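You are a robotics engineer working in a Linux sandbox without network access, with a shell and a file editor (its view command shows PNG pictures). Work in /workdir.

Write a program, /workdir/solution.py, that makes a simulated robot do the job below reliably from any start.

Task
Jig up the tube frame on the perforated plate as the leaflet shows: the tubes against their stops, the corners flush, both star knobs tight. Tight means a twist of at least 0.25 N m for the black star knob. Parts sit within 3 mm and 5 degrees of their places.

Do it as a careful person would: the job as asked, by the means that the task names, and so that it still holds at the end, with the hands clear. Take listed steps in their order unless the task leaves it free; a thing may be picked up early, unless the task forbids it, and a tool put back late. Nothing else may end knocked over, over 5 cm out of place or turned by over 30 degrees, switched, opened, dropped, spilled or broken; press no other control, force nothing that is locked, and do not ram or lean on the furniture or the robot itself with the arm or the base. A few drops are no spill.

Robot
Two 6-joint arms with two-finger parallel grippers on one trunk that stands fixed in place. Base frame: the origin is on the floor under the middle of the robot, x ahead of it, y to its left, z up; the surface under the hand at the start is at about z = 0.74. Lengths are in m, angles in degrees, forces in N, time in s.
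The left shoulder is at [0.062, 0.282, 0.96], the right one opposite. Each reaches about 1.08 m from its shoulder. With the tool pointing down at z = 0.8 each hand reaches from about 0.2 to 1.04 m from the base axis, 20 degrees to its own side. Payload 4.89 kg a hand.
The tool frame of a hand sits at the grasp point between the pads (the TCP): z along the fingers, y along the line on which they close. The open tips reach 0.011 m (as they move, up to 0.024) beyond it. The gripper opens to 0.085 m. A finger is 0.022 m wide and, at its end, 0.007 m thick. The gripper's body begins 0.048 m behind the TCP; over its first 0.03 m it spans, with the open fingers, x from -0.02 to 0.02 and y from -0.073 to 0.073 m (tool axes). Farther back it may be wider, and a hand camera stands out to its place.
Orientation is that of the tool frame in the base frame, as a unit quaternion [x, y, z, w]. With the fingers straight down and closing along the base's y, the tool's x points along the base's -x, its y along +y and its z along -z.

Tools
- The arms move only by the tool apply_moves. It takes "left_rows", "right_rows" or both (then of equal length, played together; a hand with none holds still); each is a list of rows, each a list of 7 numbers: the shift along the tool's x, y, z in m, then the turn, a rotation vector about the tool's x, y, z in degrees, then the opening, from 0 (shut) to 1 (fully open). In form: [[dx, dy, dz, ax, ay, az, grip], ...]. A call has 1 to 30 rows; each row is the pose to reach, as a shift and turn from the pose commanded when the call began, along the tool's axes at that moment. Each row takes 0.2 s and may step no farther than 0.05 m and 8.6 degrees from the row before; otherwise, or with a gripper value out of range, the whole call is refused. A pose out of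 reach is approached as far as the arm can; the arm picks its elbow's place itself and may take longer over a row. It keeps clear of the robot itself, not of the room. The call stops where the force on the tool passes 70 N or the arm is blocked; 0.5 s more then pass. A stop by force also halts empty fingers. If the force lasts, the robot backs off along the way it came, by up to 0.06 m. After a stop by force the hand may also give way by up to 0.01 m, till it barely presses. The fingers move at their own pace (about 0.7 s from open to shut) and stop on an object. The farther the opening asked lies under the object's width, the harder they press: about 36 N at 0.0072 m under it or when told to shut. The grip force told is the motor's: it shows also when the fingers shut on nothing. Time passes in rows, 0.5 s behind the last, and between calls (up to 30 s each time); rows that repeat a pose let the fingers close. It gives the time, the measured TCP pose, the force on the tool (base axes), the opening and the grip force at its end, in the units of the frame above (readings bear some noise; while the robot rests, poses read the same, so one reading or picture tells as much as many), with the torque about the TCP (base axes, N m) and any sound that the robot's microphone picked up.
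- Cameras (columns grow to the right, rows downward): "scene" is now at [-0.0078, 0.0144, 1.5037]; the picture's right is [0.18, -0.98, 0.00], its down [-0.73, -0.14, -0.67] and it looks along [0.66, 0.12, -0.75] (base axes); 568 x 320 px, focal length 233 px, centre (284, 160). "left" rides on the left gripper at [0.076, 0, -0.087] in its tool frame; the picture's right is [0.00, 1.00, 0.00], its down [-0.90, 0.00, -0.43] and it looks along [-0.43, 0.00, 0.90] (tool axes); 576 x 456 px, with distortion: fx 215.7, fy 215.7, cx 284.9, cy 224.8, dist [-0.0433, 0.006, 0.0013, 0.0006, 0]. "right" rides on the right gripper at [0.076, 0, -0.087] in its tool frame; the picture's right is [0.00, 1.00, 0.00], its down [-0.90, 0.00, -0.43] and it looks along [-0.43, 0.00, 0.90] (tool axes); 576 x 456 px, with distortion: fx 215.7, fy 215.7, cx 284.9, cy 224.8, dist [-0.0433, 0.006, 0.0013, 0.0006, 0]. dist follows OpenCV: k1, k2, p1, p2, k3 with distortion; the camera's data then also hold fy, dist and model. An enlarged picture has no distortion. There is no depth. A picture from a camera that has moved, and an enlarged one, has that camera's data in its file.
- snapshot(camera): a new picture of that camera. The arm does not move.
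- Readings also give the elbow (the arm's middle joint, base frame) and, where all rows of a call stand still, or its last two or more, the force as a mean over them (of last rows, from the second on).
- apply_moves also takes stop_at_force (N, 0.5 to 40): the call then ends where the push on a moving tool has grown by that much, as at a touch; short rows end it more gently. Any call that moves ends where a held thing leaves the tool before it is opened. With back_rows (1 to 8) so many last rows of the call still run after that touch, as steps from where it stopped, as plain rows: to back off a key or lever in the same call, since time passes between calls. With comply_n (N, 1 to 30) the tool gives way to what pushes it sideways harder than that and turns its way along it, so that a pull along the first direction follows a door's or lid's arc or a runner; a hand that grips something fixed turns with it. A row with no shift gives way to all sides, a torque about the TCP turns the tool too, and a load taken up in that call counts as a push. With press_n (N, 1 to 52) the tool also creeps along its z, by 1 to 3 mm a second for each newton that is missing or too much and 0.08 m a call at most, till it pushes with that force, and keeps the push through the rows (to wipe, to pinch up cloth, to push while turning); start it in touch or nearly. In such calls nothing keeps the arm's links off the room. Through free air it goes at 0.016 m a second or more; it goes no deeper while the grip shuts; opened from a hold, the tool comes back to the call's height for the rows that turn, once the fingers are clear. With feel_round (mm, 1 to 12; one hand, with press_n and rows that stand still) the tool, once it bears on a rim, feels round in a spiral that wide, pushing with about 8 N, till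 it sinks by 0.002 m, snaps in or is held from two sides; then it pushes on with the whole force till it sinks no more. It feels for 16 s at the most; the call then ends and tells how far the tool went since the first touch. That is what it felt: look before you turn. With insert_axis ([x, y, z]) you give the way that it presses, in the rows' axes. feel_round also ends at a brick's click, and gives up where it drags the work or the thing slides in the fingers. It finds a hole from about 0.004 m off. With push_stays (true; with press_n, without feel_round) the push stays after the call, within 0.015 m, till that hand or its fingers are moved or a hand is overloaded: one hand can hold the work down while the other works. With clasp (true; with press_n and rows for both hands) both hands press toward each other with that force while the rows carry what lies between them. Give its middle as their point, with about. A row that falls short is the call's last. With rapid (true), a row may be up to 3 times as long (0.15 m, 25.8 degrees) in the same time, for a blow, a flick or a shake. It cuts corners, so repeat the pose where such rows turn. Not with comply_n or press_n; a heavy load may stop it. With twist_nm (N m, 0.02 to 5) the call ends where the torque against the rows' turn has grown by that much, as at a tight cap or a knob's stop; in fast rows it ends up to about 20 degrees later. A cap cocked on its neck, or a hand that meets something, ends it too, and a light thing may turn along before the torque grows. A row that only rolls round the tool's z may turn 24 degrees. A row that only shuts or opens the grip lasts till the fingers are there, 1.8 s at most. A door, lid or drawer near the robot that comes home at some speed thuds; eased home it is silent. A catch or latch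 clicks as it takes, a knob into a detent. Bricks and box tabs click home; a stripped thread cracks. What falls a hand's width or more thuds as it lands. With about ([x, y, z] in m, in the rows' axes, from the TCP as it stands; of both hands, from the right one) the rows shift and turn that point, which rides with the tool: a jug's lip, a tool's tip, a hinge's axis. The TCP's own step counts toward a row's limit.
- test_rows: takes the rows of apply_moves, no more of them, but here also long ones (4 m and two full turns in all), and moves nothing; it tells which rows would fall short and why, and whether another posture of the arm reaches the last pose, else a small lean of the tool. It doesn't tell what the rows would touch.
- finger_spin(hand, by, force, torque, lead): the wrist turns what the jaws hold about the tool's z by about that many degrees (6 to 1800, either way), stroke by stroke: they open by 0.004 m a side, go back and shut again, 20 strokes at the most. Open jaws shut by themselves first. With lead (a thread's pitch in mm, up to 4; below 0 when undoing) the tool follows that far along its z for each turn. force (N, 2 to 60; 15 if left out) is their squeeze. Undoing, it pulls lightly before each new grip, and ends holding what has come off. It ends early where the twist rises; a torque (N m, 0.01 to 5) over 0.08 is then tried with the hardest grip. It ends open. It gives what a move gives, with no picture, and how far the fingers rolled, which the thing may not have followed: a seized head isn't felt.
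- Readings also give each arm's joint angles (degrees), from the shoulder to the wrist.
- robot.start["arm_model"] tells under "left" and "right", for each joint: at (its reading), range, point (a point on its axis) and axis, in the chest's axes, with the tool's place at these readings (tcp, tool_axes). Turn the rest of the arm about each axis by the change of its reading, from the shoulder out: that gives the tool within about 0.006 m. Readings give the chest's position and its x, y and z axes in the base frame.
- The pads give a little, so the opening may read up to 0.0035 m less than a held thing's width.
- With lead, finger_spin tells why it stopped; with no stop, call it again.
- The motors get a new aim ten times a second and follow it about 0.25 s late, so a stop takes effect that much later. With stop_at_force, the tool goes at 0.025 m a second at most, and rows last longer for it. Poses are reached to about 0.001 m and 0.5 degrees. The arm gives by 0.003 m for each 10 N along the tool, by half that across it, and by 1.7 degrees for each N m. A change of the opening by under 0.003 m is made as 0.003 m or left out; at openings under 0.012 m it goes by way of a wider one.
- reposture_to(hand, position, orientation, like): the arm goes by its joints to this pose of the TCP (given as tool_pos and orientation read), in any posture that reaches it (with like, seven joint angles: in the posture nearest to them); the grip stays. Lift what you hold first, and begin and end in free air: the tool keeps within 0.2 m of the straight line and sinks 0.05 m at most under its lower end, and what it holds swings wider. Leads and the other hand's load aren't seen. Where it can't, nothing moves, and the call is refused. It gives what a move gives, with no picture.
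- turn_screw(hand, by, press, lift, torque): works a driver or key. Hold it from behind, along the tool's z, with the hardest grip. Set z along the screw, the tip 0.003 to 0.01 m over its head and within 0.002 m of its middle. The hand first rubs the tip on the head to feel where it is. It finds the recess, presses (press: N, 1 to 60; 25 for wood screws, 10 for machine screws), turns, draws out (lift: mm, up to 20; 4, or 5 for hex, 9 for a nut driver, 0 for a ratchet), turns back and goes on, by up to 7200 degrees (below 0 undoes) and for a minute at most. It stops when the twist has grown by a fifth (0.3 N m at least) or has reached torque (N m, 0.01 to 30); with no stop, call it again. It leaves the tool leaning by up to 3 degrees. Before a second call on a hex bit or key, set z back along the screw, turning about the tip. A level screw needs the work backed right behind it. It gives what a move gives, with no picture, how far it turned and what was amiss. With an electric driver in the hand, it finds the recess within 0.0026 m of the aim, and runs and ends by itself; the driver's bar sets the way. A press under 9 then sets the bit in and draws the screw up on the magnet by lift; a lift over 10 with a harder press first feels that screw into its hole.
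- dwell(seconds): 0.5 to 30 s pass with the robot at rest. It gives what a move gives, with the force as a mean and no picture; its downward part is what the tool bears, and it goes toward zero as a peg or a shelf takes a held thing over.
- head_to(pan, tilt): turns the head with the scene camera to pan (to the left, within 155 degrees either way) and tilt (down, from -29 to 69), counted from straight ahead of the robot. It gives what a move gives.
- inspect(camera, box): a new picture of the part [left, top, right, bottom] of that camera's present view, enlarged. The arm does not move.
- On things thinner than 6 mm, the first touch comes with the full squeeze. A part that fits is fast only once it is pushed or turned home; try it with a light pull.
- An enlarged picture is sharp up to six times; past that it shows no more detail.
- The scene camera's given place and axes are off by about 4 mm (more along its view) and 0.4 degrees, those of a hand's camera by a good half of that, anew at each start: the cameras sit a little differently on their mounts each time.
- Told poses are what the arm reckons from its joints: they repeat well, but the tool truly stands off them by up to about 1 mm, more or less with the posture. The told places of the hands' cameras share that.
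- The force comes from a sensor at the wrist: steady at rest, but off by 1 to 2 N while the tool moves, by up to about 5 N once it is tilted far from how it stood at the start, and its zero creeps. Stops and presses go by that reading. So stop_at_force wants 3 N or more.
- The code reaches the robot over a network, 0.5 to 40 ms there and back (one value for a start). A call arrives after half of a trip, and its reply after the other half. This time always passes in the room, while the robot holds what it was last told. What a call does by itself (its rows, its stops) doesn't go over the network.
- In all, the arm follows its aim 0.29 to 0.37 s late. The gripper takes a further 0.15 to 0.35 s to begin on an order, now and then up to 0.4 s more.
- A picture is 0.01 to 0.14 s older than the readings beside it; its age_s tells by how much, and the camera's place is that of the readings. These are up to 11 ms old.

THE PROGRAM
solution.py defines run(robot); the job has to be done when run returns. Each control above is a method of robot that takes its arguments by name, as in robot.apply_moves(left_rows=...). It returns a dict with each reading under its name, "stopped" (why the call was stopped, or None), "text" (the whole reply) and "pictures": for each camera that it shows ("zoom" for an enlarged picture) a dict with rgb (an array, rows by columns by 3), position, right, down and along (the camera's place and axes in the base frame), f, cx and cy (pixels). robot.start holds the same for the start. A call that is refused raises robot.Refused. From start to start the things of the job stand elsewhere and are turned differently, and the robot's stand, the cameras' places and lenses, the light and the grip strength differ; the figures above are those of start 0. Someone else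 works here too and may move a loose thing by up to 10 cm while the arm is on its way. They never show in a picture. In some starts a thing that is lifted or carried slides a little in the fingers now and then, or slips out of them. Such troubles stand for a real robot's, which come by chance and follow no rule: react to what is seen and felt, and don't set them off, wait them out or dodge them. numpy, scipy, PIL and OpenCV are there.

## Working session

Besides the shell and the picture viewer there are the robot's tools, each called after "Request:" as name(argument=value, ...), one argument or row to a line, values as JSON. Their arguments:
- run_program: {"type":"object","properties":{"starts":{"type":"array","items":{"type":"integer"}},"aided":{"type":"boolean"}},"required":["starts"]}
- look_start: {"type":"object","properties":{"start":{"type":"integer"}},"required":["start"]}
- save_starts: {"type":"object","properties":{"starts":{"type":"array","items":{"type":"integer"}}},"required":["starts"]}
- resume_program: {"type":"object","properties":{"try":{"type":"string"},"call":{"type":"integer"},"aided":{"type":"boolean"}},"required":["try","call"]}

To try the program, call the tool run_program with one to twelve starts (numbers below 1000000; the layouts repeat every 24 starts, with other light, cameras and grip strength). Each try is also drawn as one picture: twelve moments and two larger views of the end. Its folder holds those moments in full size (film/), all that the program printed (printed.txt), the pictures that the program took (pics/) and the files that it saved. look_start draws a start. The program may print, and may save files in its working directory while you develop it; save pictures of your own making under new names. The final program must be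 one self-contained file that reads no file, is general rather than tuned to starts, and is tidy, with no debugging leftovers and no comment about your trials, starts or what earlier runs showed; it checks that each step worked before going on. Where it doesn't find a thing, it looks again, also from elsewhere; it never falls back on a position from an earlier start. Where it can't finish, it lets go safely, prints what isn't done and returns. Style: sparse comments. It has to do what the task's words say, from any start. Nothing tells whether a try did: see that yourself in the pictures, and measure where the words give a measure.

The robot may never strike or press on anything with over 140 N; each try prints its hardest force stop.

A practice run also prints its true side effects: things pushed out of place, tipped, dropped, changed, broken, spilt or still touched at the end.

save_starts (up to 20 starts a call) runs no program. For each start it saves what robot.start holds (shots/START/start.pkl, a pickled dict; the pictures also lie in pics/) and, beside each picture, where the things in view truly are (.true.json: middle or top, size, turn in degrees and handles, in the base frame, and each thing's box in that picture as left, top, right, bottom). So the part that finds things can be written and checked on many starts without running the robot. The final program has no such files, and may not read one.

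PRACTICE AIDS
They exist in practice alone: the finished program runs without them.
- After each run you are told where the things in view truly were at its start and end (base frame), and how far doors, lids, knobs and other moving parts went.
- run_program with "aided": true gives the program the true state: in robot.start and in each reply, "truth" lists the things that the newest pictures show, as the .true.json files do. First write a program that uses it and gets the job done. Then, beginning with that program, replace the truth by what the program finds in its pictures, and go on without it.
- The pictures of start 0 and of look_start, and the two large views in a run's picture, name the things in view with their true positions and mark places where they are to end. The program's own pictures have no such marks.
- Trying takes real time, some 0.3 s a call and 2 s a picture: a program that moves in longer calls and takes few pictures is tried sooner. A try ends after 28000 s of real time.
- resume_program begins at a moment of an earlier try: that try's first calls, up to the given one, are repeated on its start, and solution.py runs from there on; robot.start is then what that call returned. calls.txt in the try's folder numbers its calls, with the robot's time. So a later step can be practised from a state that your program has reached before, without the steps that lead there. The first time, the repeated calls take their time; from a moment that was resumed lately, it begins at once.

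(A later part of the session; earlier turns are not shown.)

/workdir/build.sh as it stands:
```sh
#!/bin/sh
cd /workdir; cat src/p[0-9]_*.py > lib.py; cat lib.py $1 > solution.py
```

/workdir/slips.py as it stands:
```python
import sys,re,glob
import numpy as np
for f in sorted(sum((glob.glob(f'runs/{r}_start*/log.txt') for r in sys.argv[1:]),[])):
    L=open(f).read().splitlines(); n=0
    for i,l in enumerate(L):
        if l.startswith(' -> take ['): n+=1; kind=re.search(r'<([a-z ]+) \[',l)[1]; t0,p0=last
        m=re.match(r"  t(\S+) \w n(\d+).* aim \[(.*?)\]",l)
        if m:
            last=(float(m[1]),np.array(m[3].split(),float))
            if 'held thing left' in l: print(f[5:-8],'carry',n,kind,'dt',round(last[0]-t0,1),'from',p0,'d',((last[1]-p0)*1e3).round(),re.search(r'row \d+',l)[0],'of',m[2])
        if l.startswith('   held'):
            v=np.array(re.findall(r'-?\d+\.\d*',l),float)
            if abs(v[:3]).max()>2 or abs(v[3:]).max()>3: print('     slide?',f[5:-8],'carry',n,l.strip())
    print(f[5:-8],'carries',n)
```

```bash
cd /workdir && python slips.py 020 023 024 026 029 030 033 035 2>&1 | grep -v carries | cut -c1-170
```

```text
020_start0 carry 10 long tube dt 1.4 from [ 0.6271 -0.1947  0.7704] d [ 1. -1. 99.] row 4 of 4
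     slide? 020_start0 carry 14 held cross plate d [ 0.15 -0.06  2.7 ] turn [-0.   0.6 -0. ]
     slide? 020_start0 carry 16 held bar d [-0.01  0.49  5.32] turn [-0.  -0.5 -0.2]
     slide? 020_start1 carry 10 held long tube d [0.71 0.19 2.07] turn [0.  0.4 0.1]
     slide? 020_start1 carry 11 held short tube d [-2.27 -0.33 -2.47] turn [-0.  -3.7 -0.1]
     slide? 020_start4 carry 5 held stop d [-0.97 -0.54  4.28] turn [-0.  -0.1  0. ]
020_start4 carry 6 stop dt 3.5 from [0.3871 0.2105 0.7672] d [ 29. 123.  26.] row 10 of 21
     slide? 020_start7 carry 19 held knob d [ 6.39  0.2  -5.36] turn [-1.2  0.  -1.4]
     slide? 023_start24 carry 19 held cross plate d [-4.87  0.14  3.28] turn [-0.   5.7  0.1]
     slide? 023_start24 carry 24 held cross plate d [-4.6   0.13  3.85] turn [ 0.   5.5 -0.5]
     slide? 023_start24 carry 28 held cross plate d [-3.34 -0.24  3.57] turn [ 0.   5.5 -0.3]
     slide? 023_start25 carry 8 held stop d [-0.45 -0.41  3.91] turn [ 0.  -0.4  0. ]
023_start25 carry 11 stop dt 3.6 from [0.8409 0.0374 0.809 ] d [-10. 125.  33.] row 7 of 17
     slide? 023_start28 carry 8 held stop d [ 0.21  0.63 10.52] turn [-0.  10.1  0. ]
     slide? 023_start28 carry 17 held long tube d [ 3.24 -0.51  4.89] turn [0.1 1.4 0.3]
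023_start29 carry 7 stop dt 1.5 from [0.7192 0.3799 0.7925] d [ -0.  -0. 111.] row 5 of 5
023_start29 carry 8 stop dt 1.7 from [0.8921 0.3919 0.7868] d [  0.  -0. 117.] row 5 of 5
023_start29 carry 10 stop dt 4.0 from [0.6223 0.4682 0.7866] d [ 168. -165.   59.] row 7 of 12
     slide? 023_start29 carry 19 held long tube d [ 2.42 -0.19  2.41] turn [-0.   2.6 -0. ]
023_start29 carry 21 short tube dt 1.9 from [ 0.6583 -0.2555  0.7708] d [  0.   1. 122.] row 5 of 5
     slide? 023_start31 carry 8 held stop d [-0.36  0.54  2.69] turn [-0.   2.9 -0. ]
     slide? 023_start31 carry 12 held stop d [-0.53  0.13  2.16] turn [-0.  -0.1 -0. ]
023_start34 carry 5 stop dt 1.2 from [0.6694 0.2798 0.7928] d [ 0. -0. 51.] row 3 of 3
     slide? 024_start49 carry 11 held short tube d [-4.47  0.12  7.48] turn [-0.  -0.8 -0. ]
     slide? 024_start49 carry 15 held bar d [ 3.61  0.55 -3.53] turn [-0.   0.4 -0.2]
     slide? 024_start49 carry 15 held bar d [-4.11  0.35  4.49] turn [0.1 0.6 0.4]
     slide? 024_start51 carry 6 held stop d [-0.77 -0.78  2.74] turn [ 0.  -0.3  0. ]
024_start51 carry 21 knob dt 3.5 from [1.0123 0.2378 0.7775] d [-103. -144.  119.] row 6 of 15
     slide? 024_start51 carry 22 held knob d [ 1.23 -1.4  -0.27] turn [-1.1  0.  -4.9]
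024_start52 carry 5 stop dt 1.2 from [0.4168 0.3031 0.7863] d [ 0.  0. 75.] row 4 of 4
     slide? 024_start52 carry 8 held stop d [-0.74  0.63  3.16] turn [-0.   2.8 -0. ]
     slide? 024_start52 carry 18 held bar d [-0.74  0.59  5.98] turn [-0.   0.8  0.2]
     slide? 024_start53 carry 9 held long tube d [-2.18 -0.49  6.99] turn [ 0.1 -3.1  0.3]
     slide? 024_start53 carry 14 held cross plate d [0.09 0.01 2.41] turn [0.  2.8 0. ]
     slide? 026_start75 carry 10 held stop d [-0.01  0.07  2.82] turn [-0.   3.9 -0. ]
     slide? 026_start75 carry 12 held stop d [-0.61  0.18  0.23] turn [-0.1  4.7 -0.1]
     slide? 026_start75 carry 20 held long tube d [-0.67 -0.15  9.72] turn [ 0.  -1.6  0.1]
     slide? 026_start76 carry 12 held stop d [-6.66 -0.51  2.79] turn [  0.  -14.1   0.2]
026_start77 carry 16 stop dt 1.4 from [ 0.7078 -0.1875  0.7664] d [ 0.  1. 35.] row 2 of 2
026_start77 carry 17 stop dt 1.3 from [ 0.6976 -0.1646  0.7666] d [ 0.  1. 35.] row 2 of 2
     slide? 026_start77 carry 25 held pin d [-1.43  0.2   2.01] turn [0.  5.1 0.1]
     slide? 029_start104 carry 2 held stop d [-0.25  0.38 -0.3 ] turn [-0. -0.  0.] alt [ 5.7 -0.2 14. ]
     slide? 029_start104 carry 10 held long tube d [-0.16  0.21  0.03] turn [ 0.  -0.   0.2] alt [ 0.4 -0.3  3.6]
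     slide? 029_start104 carry 12 held short tube d [-0.22  0.63 -0.  ] turn [-0.   0.   0.1] alt [-9.9  0.1 -9.8]
     slide? 029_start104 carry 13 held short tube d [-0.11 -0.25  0.05] turn [0. 0. 0.] alt [-6.5  0.4 13.4]
029_start104 carry 18 ring dt 5.1 from [1.0238 0.5282 0.7673] d [-162. -429.  114.] row 14 of 23
     slide? 029_start104 carry 19 held knob d [-1.36 -0.12  0.96] turn [ 1.  -0.   1.4] alt [ 2.4 -0.4 -3.9]
     slide? 029_start105 carry 7 held pin d [-0.22 -0.09  0.  ] turn [0. 0. 0.] alt [ 3.  -0.5  9. ]
     slide? 029_start105 carry 9 held long tube d [ 0.34 -0.36  0.  ] turn [-0.  -0.   0.1] alt [ 1.6 -0.2 -4.2]
     slide? 029_start105 carry 10 held long tube d [-0.1   0.71  0.  ] turn [-0.   0.   0.1] alt [  4.1   0.1 -15.2]
     slide? 029_start105 carry 11 held short tube d [-0.26 -0.72 -0.  ] turn [ 0.   0.  -0.1] alt [-10.4   0.3  -2.8]
     slide? 029_start105 carry 12 held short tube d [ 0.33 -0.65 -0.14] turn [0. 0. 0.] alt [-0.3  0.3 11.7]
029_start97 carry 2 stop dt 1.3 from [0.7174 0.1825 0.7951] d [-1. -1. 70.] row 4 of 4
     slide? 029_start97 carry 6 held stop d [ 0.25  0.27 -0.  ] turn [-0. -0. -0.] alt [-18.7   0.1   9.1]
     slide? 029_start97 carry 11 held long tube d [ 1.72 -0.07  4.6 ] turn [-0.   3.  -0.1] alt [ 0.1  0.6 -0. ]
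     slide? 029_start97 carry 13 held short tube d [-0.06  0.35 -0.  ] turn [ 0.  -0.  -0.2] alt [ -6.7   0.3 -16.4]
     slide? 029_start97 carry 14 held short tube d [-1.41 -0.12  0.64] turn [-0.  -0.  -0.1] alt [-5.7 -0.1 -4.9]
     slide? 029_start97 carry 18 held ring d [-0.27  0.21  0.  ] turn [0. 0. 0.] alt [ 1.5  0.2 -3.2]
     slide? 029_start99 carry 1 held stop d [ 0.25 -0.94 -0.  ] turn [-0.  0. -0.] alt [-3.3 -0.2  7.1]
     slide? 029_start99 carry 7 held pin d [-0.28 -0.16  0.06] turn [ 0. -0.  0.] alt [-5.5 -0.7 11.1]
     slide? 029_start99 carry 12 held short tube d [-1.23  0.21  0.55] turn [0.  0.  0.1] alt [-6.4 -0.3  5.7]
     slide? 030_start121 carry 4 held stop d [-1.08 -0.61  0.48] turn [0. 0. 0.] alt [-13.2   0.    8.1]
     slide? 030_start121 carry 6 held ring d [0.19 0.5  0.  ] turn [ 0. -0. -0.] alt [-6.9  0.5  3.6]
     slide? 030_start121 carry 9 held pin d [-0.78 -0.26  0.56] turn [-0. -0. -0.] alt [-1.8 -0.3  3.6]
     slide? 030_start121 carry 10 held long tube d [ 0.02 -0.64 -0.01] turn [ 0.  -0.   0.1] alt [1.4 0.3 5.3]
     slide? 030_start121 carry 12 held short tube d [-0.79  0.24  0.  ] turn [-0.  -0.   0.2] alt [ -7.9   0.3 -15.2]
030_start121 carry 13 short tube dt 1.5 from [ 0.8982 -0.4954  0.7729] d [  0.  -0. 121.] row 5 of 5
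     slide? 030_start121 carry 14 held short tube d [-1.    0.22  0.45] turn [ 0.  -0.   0.1] alt [-6.4 -0.7  6.7]
     slide? 030_start121 carry 18 held ring d [ 0.11 -0.4  -0.  ] turn [-0.  0. -0.] alt [-5.4 -0.2  2.4]
     slide? 030_start121 carry 21 held knob d [-2.54 -0.11  1.77] turn [ 0.3 -0.   0.5] alt [ 2.1 -0.4 -4.4]
     slide? 030_start125 carry 1 held stop d [0.1  1.14 0.  ] turn [-0.  0.  0.] alt [-4.1  0.3  8.2]
     slide? 030_start125 carry 2 held stop d [-0.56  0.97  0.  ] turn [ 0. -0.  0.] alt [4.5 0.4 5.2]
     slide? 030_start125 carry 3 held stop d [-0.05  1.11  0.  ] turn [-0.  0. -0.] alt [12.  -0.2 -9.8]
     slide? 030_start125 carry 7 held pin d [0.11 0.12 0.  ] turn [ 0. -0. -0.] alt [4.7 0.7 7.7]
     slide? 030_start125 carry 9 held long tube d [-0.1   0.82  0.05] turn [-0.2  0.  -0.4] alt [-7.4  0.1 -1.2]
     slide? 030_start125 carry 11 held short tube d [-0.5  -0.94  0.22] turn [-0.   0.  -0.1] alt [-5.7 -0.1  5.8]
     slide? 030_start125 carry 12 held short tube d [0.65 0.22 0.  ] turn [ 0.  -0.  -0.3] alt [ -6.2   0.2 -12.1]
     slide? 030_start125 carry 18 held knob d [-0.67  1.12  0.14] turn [0.  0.  0.2] alt [ 3.   0.1 -4.4]
     slide? 030_start128 carry 2 held stop d [0.01 0.48 0.01] turn [-0.  0.  0.] alt [ 5.7 -0.1 15.2]
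     slide? 030_start128 carry 10 held long tube d [-0.   -0.54 -0.  ] turn [-0.  -0.  -0.2] alt [1.3 0.1 6.3]
     slide? 030_start128 carry 12 held short tube d [ 0.47 -0.42  0.  ] turn [ 0.  -0.  -0.1] alt [-10.6  -0.3  -7. ]
     slide? 030_start128 carry 17 held ring d [-0.22  0.33  0.  ] turn [0. 0. 0.] alt [ 2.1  0.4 -4. ]
     slide? 030_start129 carry 3 held stop d [-0.09 -1.01  0.02] turn [-0.  0. -0.] alt [-3.2 -0.3  7.2]
     slide? 030_start129 carry 6 held stop d [-0.14 -0.04  0.  ] turn [ 0. -0.  0.] alt [ 5.6 -0.1  2.5]
     slide? 030_start129 carry 7 held pin d [ 0.58 -0.43  0.  ] turn [-0. -0.  0.] alt [-3.7  0.2  9.1]
     slide? 030_start129 carry 9 held long tube d [-0.45 -0.53 -0.  ] turn [ 0.  0. -0.] alt [-0.2 -0.4 -9.2]
     slide? 030_start129 carry 10 held long tube d [-0.27 -0.95 -0.  ] turn [-0.   0.   0.1] alt [ 2.  -0.2  9.1]
     slide? 030_start129 carry 11 held short tube d [-0.49 -0.81  0.  ] turn [-0.   0.  -0.1] alt [-11.2   0.   -1.6]
     slide? 030_start129 carry 12 held short tube d [-1.12 -0.77  0.5 ] turn [ 0.  -0.   0.1] alt [-9.4  0.   3.3]
     slide? 030_start129 carry 15 held bar d [ 0.49  0.25 -0.22] turn [0.1 0.  0.1] alt [-4.9  0.1 -3.7]
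     slide? 033_start11 carry 3 held stop d [-0.63  0.37 -0.  ] turn [ 0.  0. -0.] alt [-17.2  -0.1   1.3]
     slide? 033_start11 carry 5 held stop d [ 0.23  0.37 -0.  ] turn [-0. -0. -0.] alt [-20.6   0.4   5.5]
     slide? 033_start11 carry 7 held pin d [ 0.17 -0.29  0.  ] turn [ 0. -0. -0.] alt [0.6 0.3 9.3]
     slide? 033_start11 carry 8 held pin d [ 0.44  0.07 -0.  ] turn [0. 0. 0.] alt [-4.6 -0.3 11. ]
     slide? 033_start11 carry 10 held long tube d [ 0.19  0.14 -0.04] turn [-0.1  0.  -0.3] alt [-0.   0.5  6.4]
     slide? 033_start11 carry 11 held short tube d [-0.37  0.68 -0.  ] turn [ 0.  -0.  -0.2] alt [-10.2  -0.1  -1.9]
     slide? 033_start11 carry 12 held short tube d [-0.8   0.72  0.  ] turn [-0.  -0.  -0.4] alt [-10.8   0.   -0.8]
     slide? 033_start11 carry 16 held ring d [ 0.62 -0.35  0.  ] turn [-0.  0.  0.] alt [-5.8 -0.2  4.2]
033_start14 carry 1 stop dt 3.3 from [0.5021 0.1048 0.7864] d [ 38. -58.  54.] row 8 of 8
033_start14 carry 2 stop dt 2.9 from [0.5729 0.0117 0.8084] d [50. 94. 43.] row 5 of 15
     slide? 033_start14 carry 3 held stop d [-0.69  0.32  0.59] turn [ 0.2 -0.   0.2] alt [-5.   0.1 -0.9]
     slide? 033_start14 carry 7 held stop d [-0.15 -0.21  0.  ] turn [ 0. -0.  0.] alt [-20.   -0.2   4.8]
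     slide? 033_start14 carry 9 held stop d [-0.77  1.17  0.78] turn [-0.  0. -0.] alt [ 0.1  0.1 -3.1]
     slide? 033_start14 carry 10 held stop d [-0.16  0.71 -0.  ] turn [ 0.  0. -0.] alt [-3.6  0.2  7.2]
033_start14 carry 15 short tube dt 3.5 from [ 0.7307 -0.4163  0.7704] d [-45. 190. 122.] row 6 of 16
     slide? 033_start14 carry 16 held short tube d [-0.26 -0.22  0.  ] turn [-0.  0.  0.] alt [ -6.4  -0.  -11.5]
     slide? 033_start14 carry 17 held short tube d [-0.64  0.3   0.  ] turn [-0.   0.  -0.2] alt [ -7.8   0.1 -16.8]
033_start14 carry 23 knob dt 1.7 from [0.7463 0.2154 0.7753] d [  1.   0. 118.] row 5 of 5
     slide? 033_start14 carry 25 held knob d [ 0.45  0.32 -0.45] turn [-0.2  0.  -0.2] alt [-5.6  0.5  2.4]
     slide? 033_start14 carry 26 held knob d [ 0.48  0.18 -0.  ] turn [-0.   0.  -1.4] alt [ 1.9  0.9 -4. ]
     slide? 033_start14 carry 27 held knob d [ 3.47  0.23 -3.47] turn [-0.9  0.  -0.9] alt [-0.5  0.   2.3]
     slide? 033_start2 carry 1 held stop d [ 0.12 -0.53  0.  ] turn [ 0. -0. -0.] alt [-20.3  -0.6   6.3]
     slide? 033_start2 carry 2 held stop d [ 0.18 -0.01  0.  ] turn [ 0.  0. -0.] alt [-20.6   0.1   3.8]
     slide? 033_start2 carry 4 held stop d [-0.7  -0.86  0.  ] turn [-0. -0. -0.] alt [-22.1  -0.5   6.3]
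     slide? 033_start2 carry 7 held pin d [-0.35 -0.17  0.  ] turn [ 0. -0.  0.] alt [-4.  -0.7  9.4]
     slide? 033_start2 carry 8 held pin d [-0.6  -0.93  0.  ] turn [-0. -0. -0.] alt [-3.  -0.6  5.3]
     slide? 033_start2 carry 10 held long tube d [ 0.24  0.22 -0.  ] turn [-0.  -0.   0.4] alt [ 2.3 -0.9  8.1]
     slide? 033_start2 carry 11 held short tube d [-0.1  -1.04  0.  ] turn [0.  0.  0.2] alt [-4.4 -0.  10.3]
     slide? 033_start2 carry 12 held short tube d [-0.37 -0.87  0.  ] turn [ 0.  -0.   0.1] alt [-11.7   0.2  -6.4]
033_start2 carry 17 ring dt 1.6 from [0.5724 0.4869 0.7653] d [  1.  -0. 117.] row 5 of 5
     slide? 033_start3 carry 1 held stop d [-0.24 -0.26  0.  ] turn [0. 0. 0.] alt [-24.5  -0.3   4.5]
     slide? 033_start3 carry 2 held stop d [ 0.36 -0.16  0.  ] turn [ 0. -0. -0.] alt [-19.4  -0.2   5.8]
     slide? 033_start3 carry 3 held stop d [-0.49  0.25  0.01] turn [0. 0. 0.] alt [6.3 0.1 1.9]
     slide? 033_start3 carry 4 held stop d [-0.39  0.27 -0.  ] turn [-0. -0.  0.] alt [-18.8   0.2   7.3]
033_start3 carry 5 stop dt 1.0 from [0.8123 0.2514 0.7866] d [-0.  0. 55.] row 3 of 3
     slide? 033_start3 carry 6 held stop d [-0.32  0.    0.  ] turn [-0. -0. -0.] alt [ 6.1 -0.1  1. ]
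     slide? 033_start3 carry 8 held pin d [-0.12  0.12  0.  ] turn [-0. -0. -0.] alt [-4.9  0.6 10.5]
033_start3 carry 9 pin dt 1.3 from [0.578  0.1044 0.7912] d [-0.  0. 78.] row 4 of 4
     slide? 033_start3 carry 10 held pin d [0.93 0.56 0.92] turn [-0. -0.  0.] alt [1.1 0.2 4. ]
     slide? 033_start3 carry 15 held long tube d [ 2.2  -0.88  7.66] turn [-0.   4.4  0.3] alt [ 0.7 -0.2  0. ]
     slide? 033_start3 carry 15 held long tube d [ 1.93 -0.65  8.54] turn [0.  4.2 0.3] alt [ 0.2  0.  -0. ]
     slide? 033_start3 carry 16 held short tube d [-0.53 -0.04  0.  ] turn [0.  0.  0.1] alt [-14.7   0.3  -2.7]
     slide? 033_start3 carry 17 held short tube d [-0.72  0.34 -0.  ] turn [ 0.  -0.  -0.3] alt [ -7.6   0.1 -16.1]
     slide? 033_start3 carry 21 held ring d [ 0.36 -0.52 -0.  ] turn [0. 0. 0.] alt [-5.8 -0.3  3. ]
     slide? 033_start4 carry 2 held stop d [-0.28 -0.82  0.  ] turn [-0.  0. -0.] alt [-3.6 -0.2  6.8]
     slide? 033_start4 carry 3 held stop d [-0.2  0.6  0. ] turn [-0. -0. -0.] alt [-12.1   0.2   3.4]
     slide? 033_start4 carry 4 held stop d [-0.54 -0.54 -0.  ] turn [-0.  0.  0.] alt [-22.3  -0.3   7. ]
     slide? 033_start4 carry 5 held stop d [ 0.15 -0.3  -0.  ] turn [ 0. -0.  0.] alt [-20.9  -0.3   7.8]
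     slide? 033_start4 carry 8 held stop d [-0.31  0.48  0.  ] turn [-0.  0. -0.] alt [-19.6   0.5   7.6]
     slide? 033_start4 carry 9 held pin d [-0.04  0.16  0.  ] turn [0. 0. 0.] alt [ 4.4 -0.2  8.1]
     slide? 033_start4 carry 10 held pin d [ 0.07 -0.37 -0.  ] turn [ 0. -0.  0.] alt [-2.2 -0.1  5.3]
     slide? 033_start4 carry 13 held short tube d [-0.42  0.09 -0.  ] turn [-0.  -0.   0.1] alt [ -6.8  -0.2 -12. ]
     slide? 033_start4 carry 14 held short tube d [ 0.25 -0.09  0.  ] turn [-0.  -0.   0.3] alt [ 8.  -0.2  1.3]
033_start4 carry 17 bar dt 1.3 from [0.53   0.3596 0.7649] d [ -0.  -1. 100.] row 4 of 5
     slide? 033_start8 carry 1 held stop d [-0.25  0.48  3.01] turn [ 0.  1. -0.] alt [0.9 0.4 0. ]
     slide? 033_start8 carry 2 held stop d [-0.75 -0.03  2.77] turn [ 0.  -0.4  0. ] alt [ 0.7 -0.2 -0. ]
     slide? 033_start8 carry 5 held stop d [1.01 0.04 0.  ] turn [-0. -0. -0.] alt [8.6 0.3 0.7]
     slide? 033_start8 carry 6 held stop d [-0.65 -0.06 -0.64] turn [ 0.  0. -0.] alt [ 1.8  0.  14.7]
     slide? 033_start8 carry 8 held pin d [ 0.17 -0.2   0.  ] turn [-0. -0.  0.] alt [2.5 0.2 7.4]
     slide? 033_start8 carry 9 held pin d [ 0.16 -0.12  0.  ] turn [-0. -0.  0.] alt [-3.3  0.   7.8]
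     slide? 033_start8 carry 12 held short tube d [-0.24  0.67  0.  ] turn [0.  0.  0.2] alt [-10.6  -0.4  -1.3]
     slide? 033_start8 carry 17 held ring d [-0.54  0.42 -0.  ] turn [ 0.  0. -0.] alt [ 1.2  0.4 -3.1]
     slide? 035_start36 carry 1 held stop d [-0.22 -0.87  0.  ] turn [-0.  0. -0.] alt [-4.3 -0.2  7.7]
     slide? 035_start36 carry 2 held stop d [-0.46 -0.9  -0.  ] turn [ 0.  0. -0.] alt [-4.9 -0.2  8.2]
     slide? 035_start36 carry 3 held stop d [-0.64 -1.05  0.  ] turn [-0.  0. -0.] alt [12.2  0.3 -8.3]
     slide? 035_start36 carry 4 held stop d [-0.31 -0.36  0.  ] turn [0. 0. 0.] alt [-22.6  -0.4   6.2]
035_start36 carry 5 stop dt 1.3 from [0.6201 0.2295 0.7924] d [-0.  1. 50.] row 3 of 3
     slide? 035_start36 carry 6 held stop d [-0.27 -0.05  0.  ] turn [-0. -0. -0.] alt [-20.8  -0.1   8.1]
     slide? 035_start36 carry 7 held stop d [-0.21 -0.09 -0.  ] turn [-0. -0.  0.] alt [-19.1   0.    7.3]
     slide? 035_start36 carry 11 held pin d [-0.38  0.02  0.39] turn [-0. -0. -0.] alt [-0.5  0.2  4.2]
     slide? 035_start36 carry 13 held long tube d [-0.16 -0.41  0.  ] turn [-0.  -0.  -0.2] alt [ 0.9 -0.2 -7.2]
     slide? 035_start36 carry 14 held long tube d [ 0.45 -0.68 -0.  ] turn [ 0.  -0.   0.1] alt [ 0.7 -0.8 -3.1]
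     slide? 035_start36 carry 15 held short tube d [-0.62 -0.3  -0.  ] turn [-0.  -0.   0.1] alt [ -7.8  -0.1 -18.3]
     slide? 035_start36 carry 16 held short tube d [-0.78 -0.65  0.  ] turn [-0.  -0.  -0.1] alt [-3.9  0.2  8.2]
     slide? 035_start36 carry 18 held bar d [-0.54 -0.33  4.87] turn [ 0.  -0.5  0.1] alt [-0.6  0.6 -0. ]
     slide? 035_start36 carry 19 held bar d [-0.03 -0.32  3.21] turn [ 0.  -0.8  0.1] alt [-0.   0.4  0. ]
     slide? 035_start36 carry 20 held ring d [-0.2   0.37 -0.  ] turn [-0. -0.  0.] alt [ 1.7  0.4 -3.3]
     slide? 035_start37 carry 6 held stop d [0.12 0.34 0.14] turn [-0. -0.  0.] alt [ 2.1 -0.1 12.5]
     slide? 035_start37 carry 8 held pin d [-0.19 -0.2   0.  ] turn [-0. -0. -0.] alt [-2.9  0.2  6.2]
035_start37 carry 10 long tube dt 1.3 from [ 0.7408 -0.0767  0.7712] d [  0.  -1. 110.] row 4 of 5
035_start37 carry 12 long tube dt 3.2 from [ 0.7078 -0.1349  0.771 ] d [-17. 135.  98.] row 6 of 13
     slide? 035_start37 carry 15 held short tube d [-0.73 -0.24  0.16] turn [0.  0.  0.1] alt [-2.8 -0.1 -4.2]
     slide? 035_start37 carry 20 held ring d [-0.19  0.4   0.04] turn [0. 0. 0.] alt [ 1.9  0.5 -3.6]
     slide? 035_start38 carry 3 held stop d [-0.5  -0.11  0.  ] turn [-0. -0. -0.] alt [-25.    0.    5.8]
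     slide? 035_start38 carry 4 held stop d [-0.57 -0.62 -0.  ] turn [-0.  0.  0.] alt [-24.1  -0.3   6.7]
     slide? 035_start38 carry 5 held stop d [0.47 0.36 0.  ] turn [ 0.  0. -0.] alt [-24.5   0.4   5.1]
     slide? 035_start38 carry 6 held stop d [-0.94 -1.31  0.  ] turn [ 0. -0.  0.] alt [11.9  0.1 -8.6]
     slide? 035_start38 carry 8 held pin d [-0.5  -0.75  0.  ] turn [ 0.  0. -0.] alt [  3.6   0.1 -10.9]
     slide? 035_start38 carry 11 held short tube d [-0.69 -0.45  0.  ] turn [-0.  -0.  -0.2] alt [-14.2  -0.2   1.5]
     slide? 035_start38 carry 12 held short tube d [-0.39 -0.41 -0.  ] turn [ 0.  -0.  -0.2] alt [-15.2   0.2  -1.1]
     slide? 035_start38 carry 14 held bar d [ 0.17 -0.92  0.  ] turn [ 0.  0. -0.] alt [ 2.7 -0.2 -3.2]
     slide? 035_start38 carry 18 held knob d [-0.26 -0.84  0.  ] turn [ 0.  -0.   0.3] alt [ 1.5 -0.3 -4.5]
     slide? 035_start38 carry 19 held knob d [-0.66 -1.28  0.  ] turn [ 0.  -0.   0.1] alt [-4.6 -0.3 -5.5]
     slide? 035_start39 carry 3 held stop d [-0.08 -0.26  0.  ] turn [0. 0. 0.] alt [-20.3  -0.    5.2]
     slide? 035_start39 carry 4 held stop d [-0.77 -0.52 -0.01] turn [ 0.  0. -0.] alt [-22.5  -0.2   6. ]
     slide? 035_start39 carry 5 held stop d [-0.12  0.32  0.  ] turn [ 0. -0.  0.] alt [-15.3  -0.2   5.6]
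     slide? 035_start39 carry 6 held stop d [0.74 0.34 0.  ] turn [ 0.  0. -0.] alt [-4.  -0.2 10. ]
     slide? 035_start39 carry 7 held pin d [-0.06 -0.34  0.  ] turn [-0.  0. -0.] alt [-2.8 -0.1  7.1]
     slide? 035_start39 carry 8 held pin d [ 0.07 -0.87  0.  ] turn [ 0. -0. -0.] alt [-4.9 -0.3 11.4]
     slide? 035_start39 carry 9 held long tube d [0.48 0.12 5.45] turn [ 0.  -1.6  0.2] alt [ 0.   0.6 -0. ]
035_start39 carry 11 short tube dt 1.6 from [ 0.6088 -0.2545  0.7713] d [  1.  -1. 115.] row 5 of 5
     slide? 035_start39 carry 12 held short tube d [-0.62  0.31  0.  ] turn [0.  0.  0.1] alt [-12.3  -0.6  -7. ]
035_start39 carry 13 short tube dt 1.9 from [ 0.8495 -0.2707  0.7711] d [  0.  -0. 122.] row 5 of 5
     slide? 035_start39 carry 14 held short tube d [ 1.1  -0.05 -0.  ] turn [-0.  -0.  -0.3] alt [ -5.9  -0.2 -16.2]
035_start39 carry 15 cross plate dt 3.4 from [ 0.7089 -0.3506  0.7642] d [ 11. 140. 122.] row 5 of 14
     slide? 035_start39 carry 21 held knob d [ 0.06  0.37 -0.  ] turn [ 0.  -0.   5.4] alt [0.3 0.4 0.6]
     slide? 035_start40 carry 1 held stop d [-0.22  0.91  0.  ] turn [-0.  0. -0.] alt [-3.2  0.4  6.1]
     slide? 035_start40 carry 3 held stop d [ 0.01  0.49 -0.  ] turn [0. 0. 0.] alt [-24.    0.5   5.9]
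     slide? 035_start40 carry 7 held pin d [-0.02 -0.33 -0.  ] turn [-0.  0.  0.] alt [-1.7  0.   3.7]
     slide? 035_start40 carry 8 held pin d [ 0.09 -0.32 -0.  ] turn [-0. -0. -0.] alt [-1.4 -0.1  3.3]
     slide? 035_start40 carry 9 held long tube d [-0.23  0.68  0.  ] turn [-0.   0.   0.1] alt [ 2.7 -0.4  7.8]
     slide? 035_start40 carry 11 held short tube d [ 0.17  0.14 -0.  ] turn [ 0.  -0.   0.1] alt [ -6.5   0.2 -14.2]
     slide? 035_start40 carry 12 held short tube d [-0.47 -0.02  0.  ] turn [-0.   0.  -0.2] alt [ -7.9   0.2 -13.9]
     slide? 035_start40 carry 14 held bar d [ 0.05  0.71 -0.  ] turn [-0.   0.  -0.2] alt [ 2.8  0.2 -3.8]
     slide? 035_start41 carry 2 held stop d [ 0.23 -1.11  0.  ] turn [-0. -0.  0.] alt [-3.2 -0.4  6.7]
     slide? 035_start41 carry 3 held stop d [ 0.35 -0.11 -0.  ] turn [-0. -0. -0.] alt [-18.5  -0.    5.5]
     slide? 035_start41 carry 4 held stop d [ 0.19  0.18 -0.  ] turn [ 0. -0.  0.] alt [-19.4   0.1   5.8]
     slide? 035_start41 carry 5 held stop d [-0.01  0.13  0.  ] turn [-0. -0. -0.] alt [-20.9   0.2   4.9]
     slide? 035_start41 carry 6 held stop d [-0.19  0.38 -0.  ] turn [ 0.  0. -0.] alt [6.3 0.2 0.9]
     slide? 035_start41 carry 7 held pin d [-0.09 -0.48  0.  ] turn [-0.  0. -0.] alt [ 0.3  0.1 10.5]
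     slide? 035_start41 carry 8 held pin d [ 0.05  0.32 -0.  ] turn [-0.  0. -0.] alt [ 1.9 -0.1 11.7]
     slide? 035_start41 carry 11 held short tube d [-0.32  0.46 -0.  ] turn [-0.  -0.   0.1] alt [-8.5 -0.5 -6.3]
     slide? 035_start41 carry 12 held short tube d [-0.3   0.17  0.  ] turn [0.  0.  0.1] alt [ -6.6   0.2 -17. ]
     slide? 035_start41 carry 17 held ring d [-0.34 -0.54  0.  ] turn [0. 0. 0.] alt [-5.7 -0.5  3.8]
     slide? 035_start42 carry 1 held stop d [-0.14  0.71 -0.03] turn [-0. -0.  0.] alt [-1.9  0.2  3.1]
     slide? 035_start42 carry 3 held stop d [ 0.12  0.67 -0.  ] turn [-0.  0. -0.] alt [-6.9  0.1  4.4]
     slide? 035_start42 carry 6 held stop d [0.72 0.21 0.  ] turn [ 0. -0. -0.] alt [-1.2 -0.1  3.5]
     slide? 035_start42 carry 8 held stop d [ 0.1  -0.05 -0.1 ] turn [ 0. -0.  0.] alt [-1.5 -0.   3.3]
     slide? 035_start42 carry 13 held long tube d [ 1.18  0.68 -0.  ] turn [-0. -0. -0.] alt [ 4.2 -0.2  9.5]
     slide? 035_start42 carry 15 held short tube d [-0.72  0.41 -0.  ] turn [ 0.  -0.  -0.1] alt [-14.3   0.4   2.7]
     slide? 035_start42 carry 21 held ring d [0.36 0.32 0.  ] turn [-0.  0. -0.] alt [ 2.1  0.4 -3.1]
     slide? 035_start43 carry 1 held stop d [-1.71 -0.88  0.  ] turn [0. 0. 0.] alt [-5.  -0.2  7.1]
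     slide? 035_start43 carry 2 held stop d [-0.43 -1.14  0.  ] turn [-0. -0. -0.] alt [-3.7 -0.5  6.4]
     slide? 035_start43 carry 3 held stop d [ 0.21 -0.78 -0.  ] turn [ 0. -0.  0.] alt [-22.7  -0.5   6. ]
     slide? 035_start43 carry 4 held stop d [-0.06 -0.32  0.  ] turn [0. 0. 0.] alt [-22.6  -0.    3.3]
     slide? 035_start43 carry 5 held stop d [-0.04 -0.7   0.  ] turn [0. 0. 0.] alt [-23.1  -0.5   6. ]
     slide? 035_start43 carry 6 held stop d [ 0.03 -0.43 -0.  ] turn [-0. -0. -0.] alt [-20.8  -0.2   4.4]
     slide? 035_start43 carry 9 held long tube d [ 0.47 -0.94  0.  ] turn [0.  0.  0.2] alt [4.3 0.3 9.2]
     slide? 035_start43 carry 10 held long tube d [ 0.36 -0.95 -0.08] turn [ 0. -0.  0.] alt [0.1 0.2 5.4]
     slide? 035_start43 carry 11 held short tube d [-0.95 -0.77 -0.01] turn [-0.   0.   0.1] alt [-15.2  -0.1  -1.6]
     slide? 035_start43 carry 12 held short tube d [-1.14 -0.76 -0.  ] turn [-0.  -0.   0.1] alt [-15.4  -0.2  -1.3]
     slide? 035_start43 carry 19 held knob d [-0.15 -0.74 -0.  ] turn [-0.   0.   0.1] alt [-3.1  0.5 -9.9]
035_start44 carry 1 stop dt 1.2 from [0.5818 0.1786 0.7867] d [-1. -0. 55.] row 3 of 3
     slide? 035_start44 carry 4 held stop d [-0.51 -0.17  0.  ] turn [0. 0. 0.] alt [-20.2  -0.1   5.2]
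     slide? 035_start44 carry 5 held stop d [-0.57  0.5   0.  ] turn [-0. -0. -0.] alt [-21.7   0.4   5.9]
     slide? 035_start44 carry 7 held stop d [0.42 0.31 0.  ] turn [ 0.   0.  -0.2] alt [-4.6  0.5 -0.4]
     slide? 035_start44 carry 8 held stop d [ 0.7  -0.27 -0.71] turn [ 0. -0.  0.] alt [-0.3 -0.1  3.7]
     slide? 035_start44 carry 10 held pin d [-0.49 -0.12  0.11] turn [-0.  0. -0.] alt [-1.7 -0.3  3.1]
     slide? 035_start44 carry 11 held pin d [ 0.03 -0.67  0.  ] turn [-0. -0.  0.] alt [-2.9 -0.2  6.8]
035_start44 carry 12 long tube dt 1.4 from [ 0.7217 -0.2244  0.7709] d [  0.   0. 104.] row 4 of 5
     slide? 035_start44 carry 13 held long tube d [ 0.15 -0.29  0.  ] turn [ 0.   0.  -0.1] alt [ 0.8 -0.2 -3.9]
     slide? 035_start44 carry 14 held long tube d [ 0.33 -0.88  0.  ] turn [ 0. -0. -0.] alt [ 3.6 -0.  11.7]
     slide? 035_start44 carry 15 held short tube d [-0.65 -0.39  0.  ] turn [-0.   0.  -0.2] alt [ -4.9   0.1 -21.4]
035_start44 carry 16 short tube dt 1.8 from [ 0.9378 -0.2472  0.771 ] d [  1.   0. 122.] row 5 of 5
     slide? 035_start44 carry 17 held short tube d [-0.06 -0.27  0.  ] turn [ 0.   0.  -0.3] alt [-11.6  -0.3  -2. ]
     slide? 035_start44 carry 19 held bar d [ 0.36 -0.21  5.69] turn [ 0.  -0.7  0.2] alt [ 0.3  0.8 -0. ]
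     slide? 035_start45 carry 5 held stop d [-0.22 -0.5   0.  ] turn [0. 0. 0.] alt [-4.3  0.   8.2]
     slide? 035_start45 carry 9 held long tube d [-0.28  0.78  0.  ] turn [ 0.  -0.   0.1] alt [ 2.9 -0.4  9.7]
     slide? 035_start45 carry 11 held short tube d [-0.52  0.71  0.  ] turn [-0. -0. -0.] alt [-10.6  -0.1  -9.3]
     slide? 035_start45 carry 12 held short tube d [-0.11  0.23  0.  ] turn [-0.  -0.  -0.5] alt [ -7.4  -0.  -14.9]
     slide? 035_start46 carry 3 held stop d [-0.51  0.69  0.  ] turn [ 0. -0.  0.] alt [-4.   0.2  6.8]
     slide? 035_start46 carry 6 held stop d [-0.06  0.54  0.  ] turn [-0. -0. -0.] alt [-1.6  0.3  3.4]
     slide? 035_start46 carry 7 held pin d [ 0.15 -0.28  0.  ] turn [ 0. -0. -0.] alt [-3.   0.3  7.3]
     slide? 035_start46 carry 11 held short tube d [-0.72 -0.47 -0.  ] turn [ 0.   0.  -0.3] alt [-14.7   0.3  -3. ]
     slide? 035_start46 carry 12 held short tube d [-0.82 -0.25  0.  ] turn [-0.   0.  -0.5] alt [-1.6 -0.6 -3.2]
     slide? 035_start46 carry 17 held ring d [-0.04 -0.03 -0.  ] turn [ 0. -0. -0.] alt [-6.5  0.2  3.4]
     slide? 035_start47 carry 4 held stop d [-0.4  -0.29  0.  ] turn [ 0. -0.  0.] alt [-22.   -0.2   4.6]
     slide? 035_start47 carry 5 held stop d [-0.02  0.72  0.  ] turn [ 0. -0.  0.] alt [-18.5  -0.    4.6]
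     slide? 035_start47 carry 7 held pin d [-0.39 -0.22 -0.  ] turn [-0.  0.  0.] alt [-3.9  0.2  8. ]
     slide? 035_start47 carry 8 held pin d [0.1 0.4 0. ] turn [-0. -0.  0.] alt [-3.1 -0.1  7.1]
     slide? 035_start47 carry 12 held short tube d [-0.64 -0.61 -0.  ] turn [ 0.   0.  -0.4] alt [-5.1  0.2  6.9]
     slide? 035_start47 carry 16 held ring d [-0.85 -1.05  0.  ] turn [ 0. -0.  0.] alt [-10.3  -0.3   9.1]
     slide? 035_start47 carry 19 held knob d [-1.64 -0.71 -0.  ] turn [-0.  -0.   1.1] alt [-6.3 -0.2 -2.2]
```

```bash
cd /workdir && diff -r src src_034; sh build.sh; awk 'length>120' solution.py; wc -l solution.py; python -c "import solution; print('ok')"; cp -r src src_036; ls
```

```text
diff -r src/p1_geometry.py src_034/p1_geometry.py
8d7
< from contextlib import suppress
diff -r src/p6_job.py src_034/p6_job.py
397c397
<         """Put down whatever the hand still holds, on a roomy spot or else right below."""
---
>         """Put down whatever the hand still holds."""
408,411c408
<                     with suppress(Surprise):
<                         return self.set_down(aim, rest)
<                     break
<         if self.holding():
---
>                     return self.set_down(aim, rest)
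1929 solution.py
ok
build.sh
dd.py
dev.py
ds.py
ed.py
ends.py
inj.sh
kn.py
lg.py
lib.py
lib0.py
mont.py
pics
runs
rv.py
shots
slips.py
solution.py
src
src_021
src_023
src_024
src_026
src_027
src_031
src_034
src_036
start0
t1.py
t2.py
t3.py
t4.py
t5.py
t6.py
t7.py
t8.py
t_14.py
t_a.py
t_carry.py
t_chk.py
t_conf.py
t_dbg.py
t_edge.py
t_find.py
t_held.py
t_held2.py
t_mc.py
t_place.py
t_plan.py
t_st.py
t_sus.py
t_syn.py
t_tr.py
t_x.py
v
x_debug.py
x_drop.py
x_far.py
x_inject.py
x_probe.py
x_survey.py
x_t.py
```

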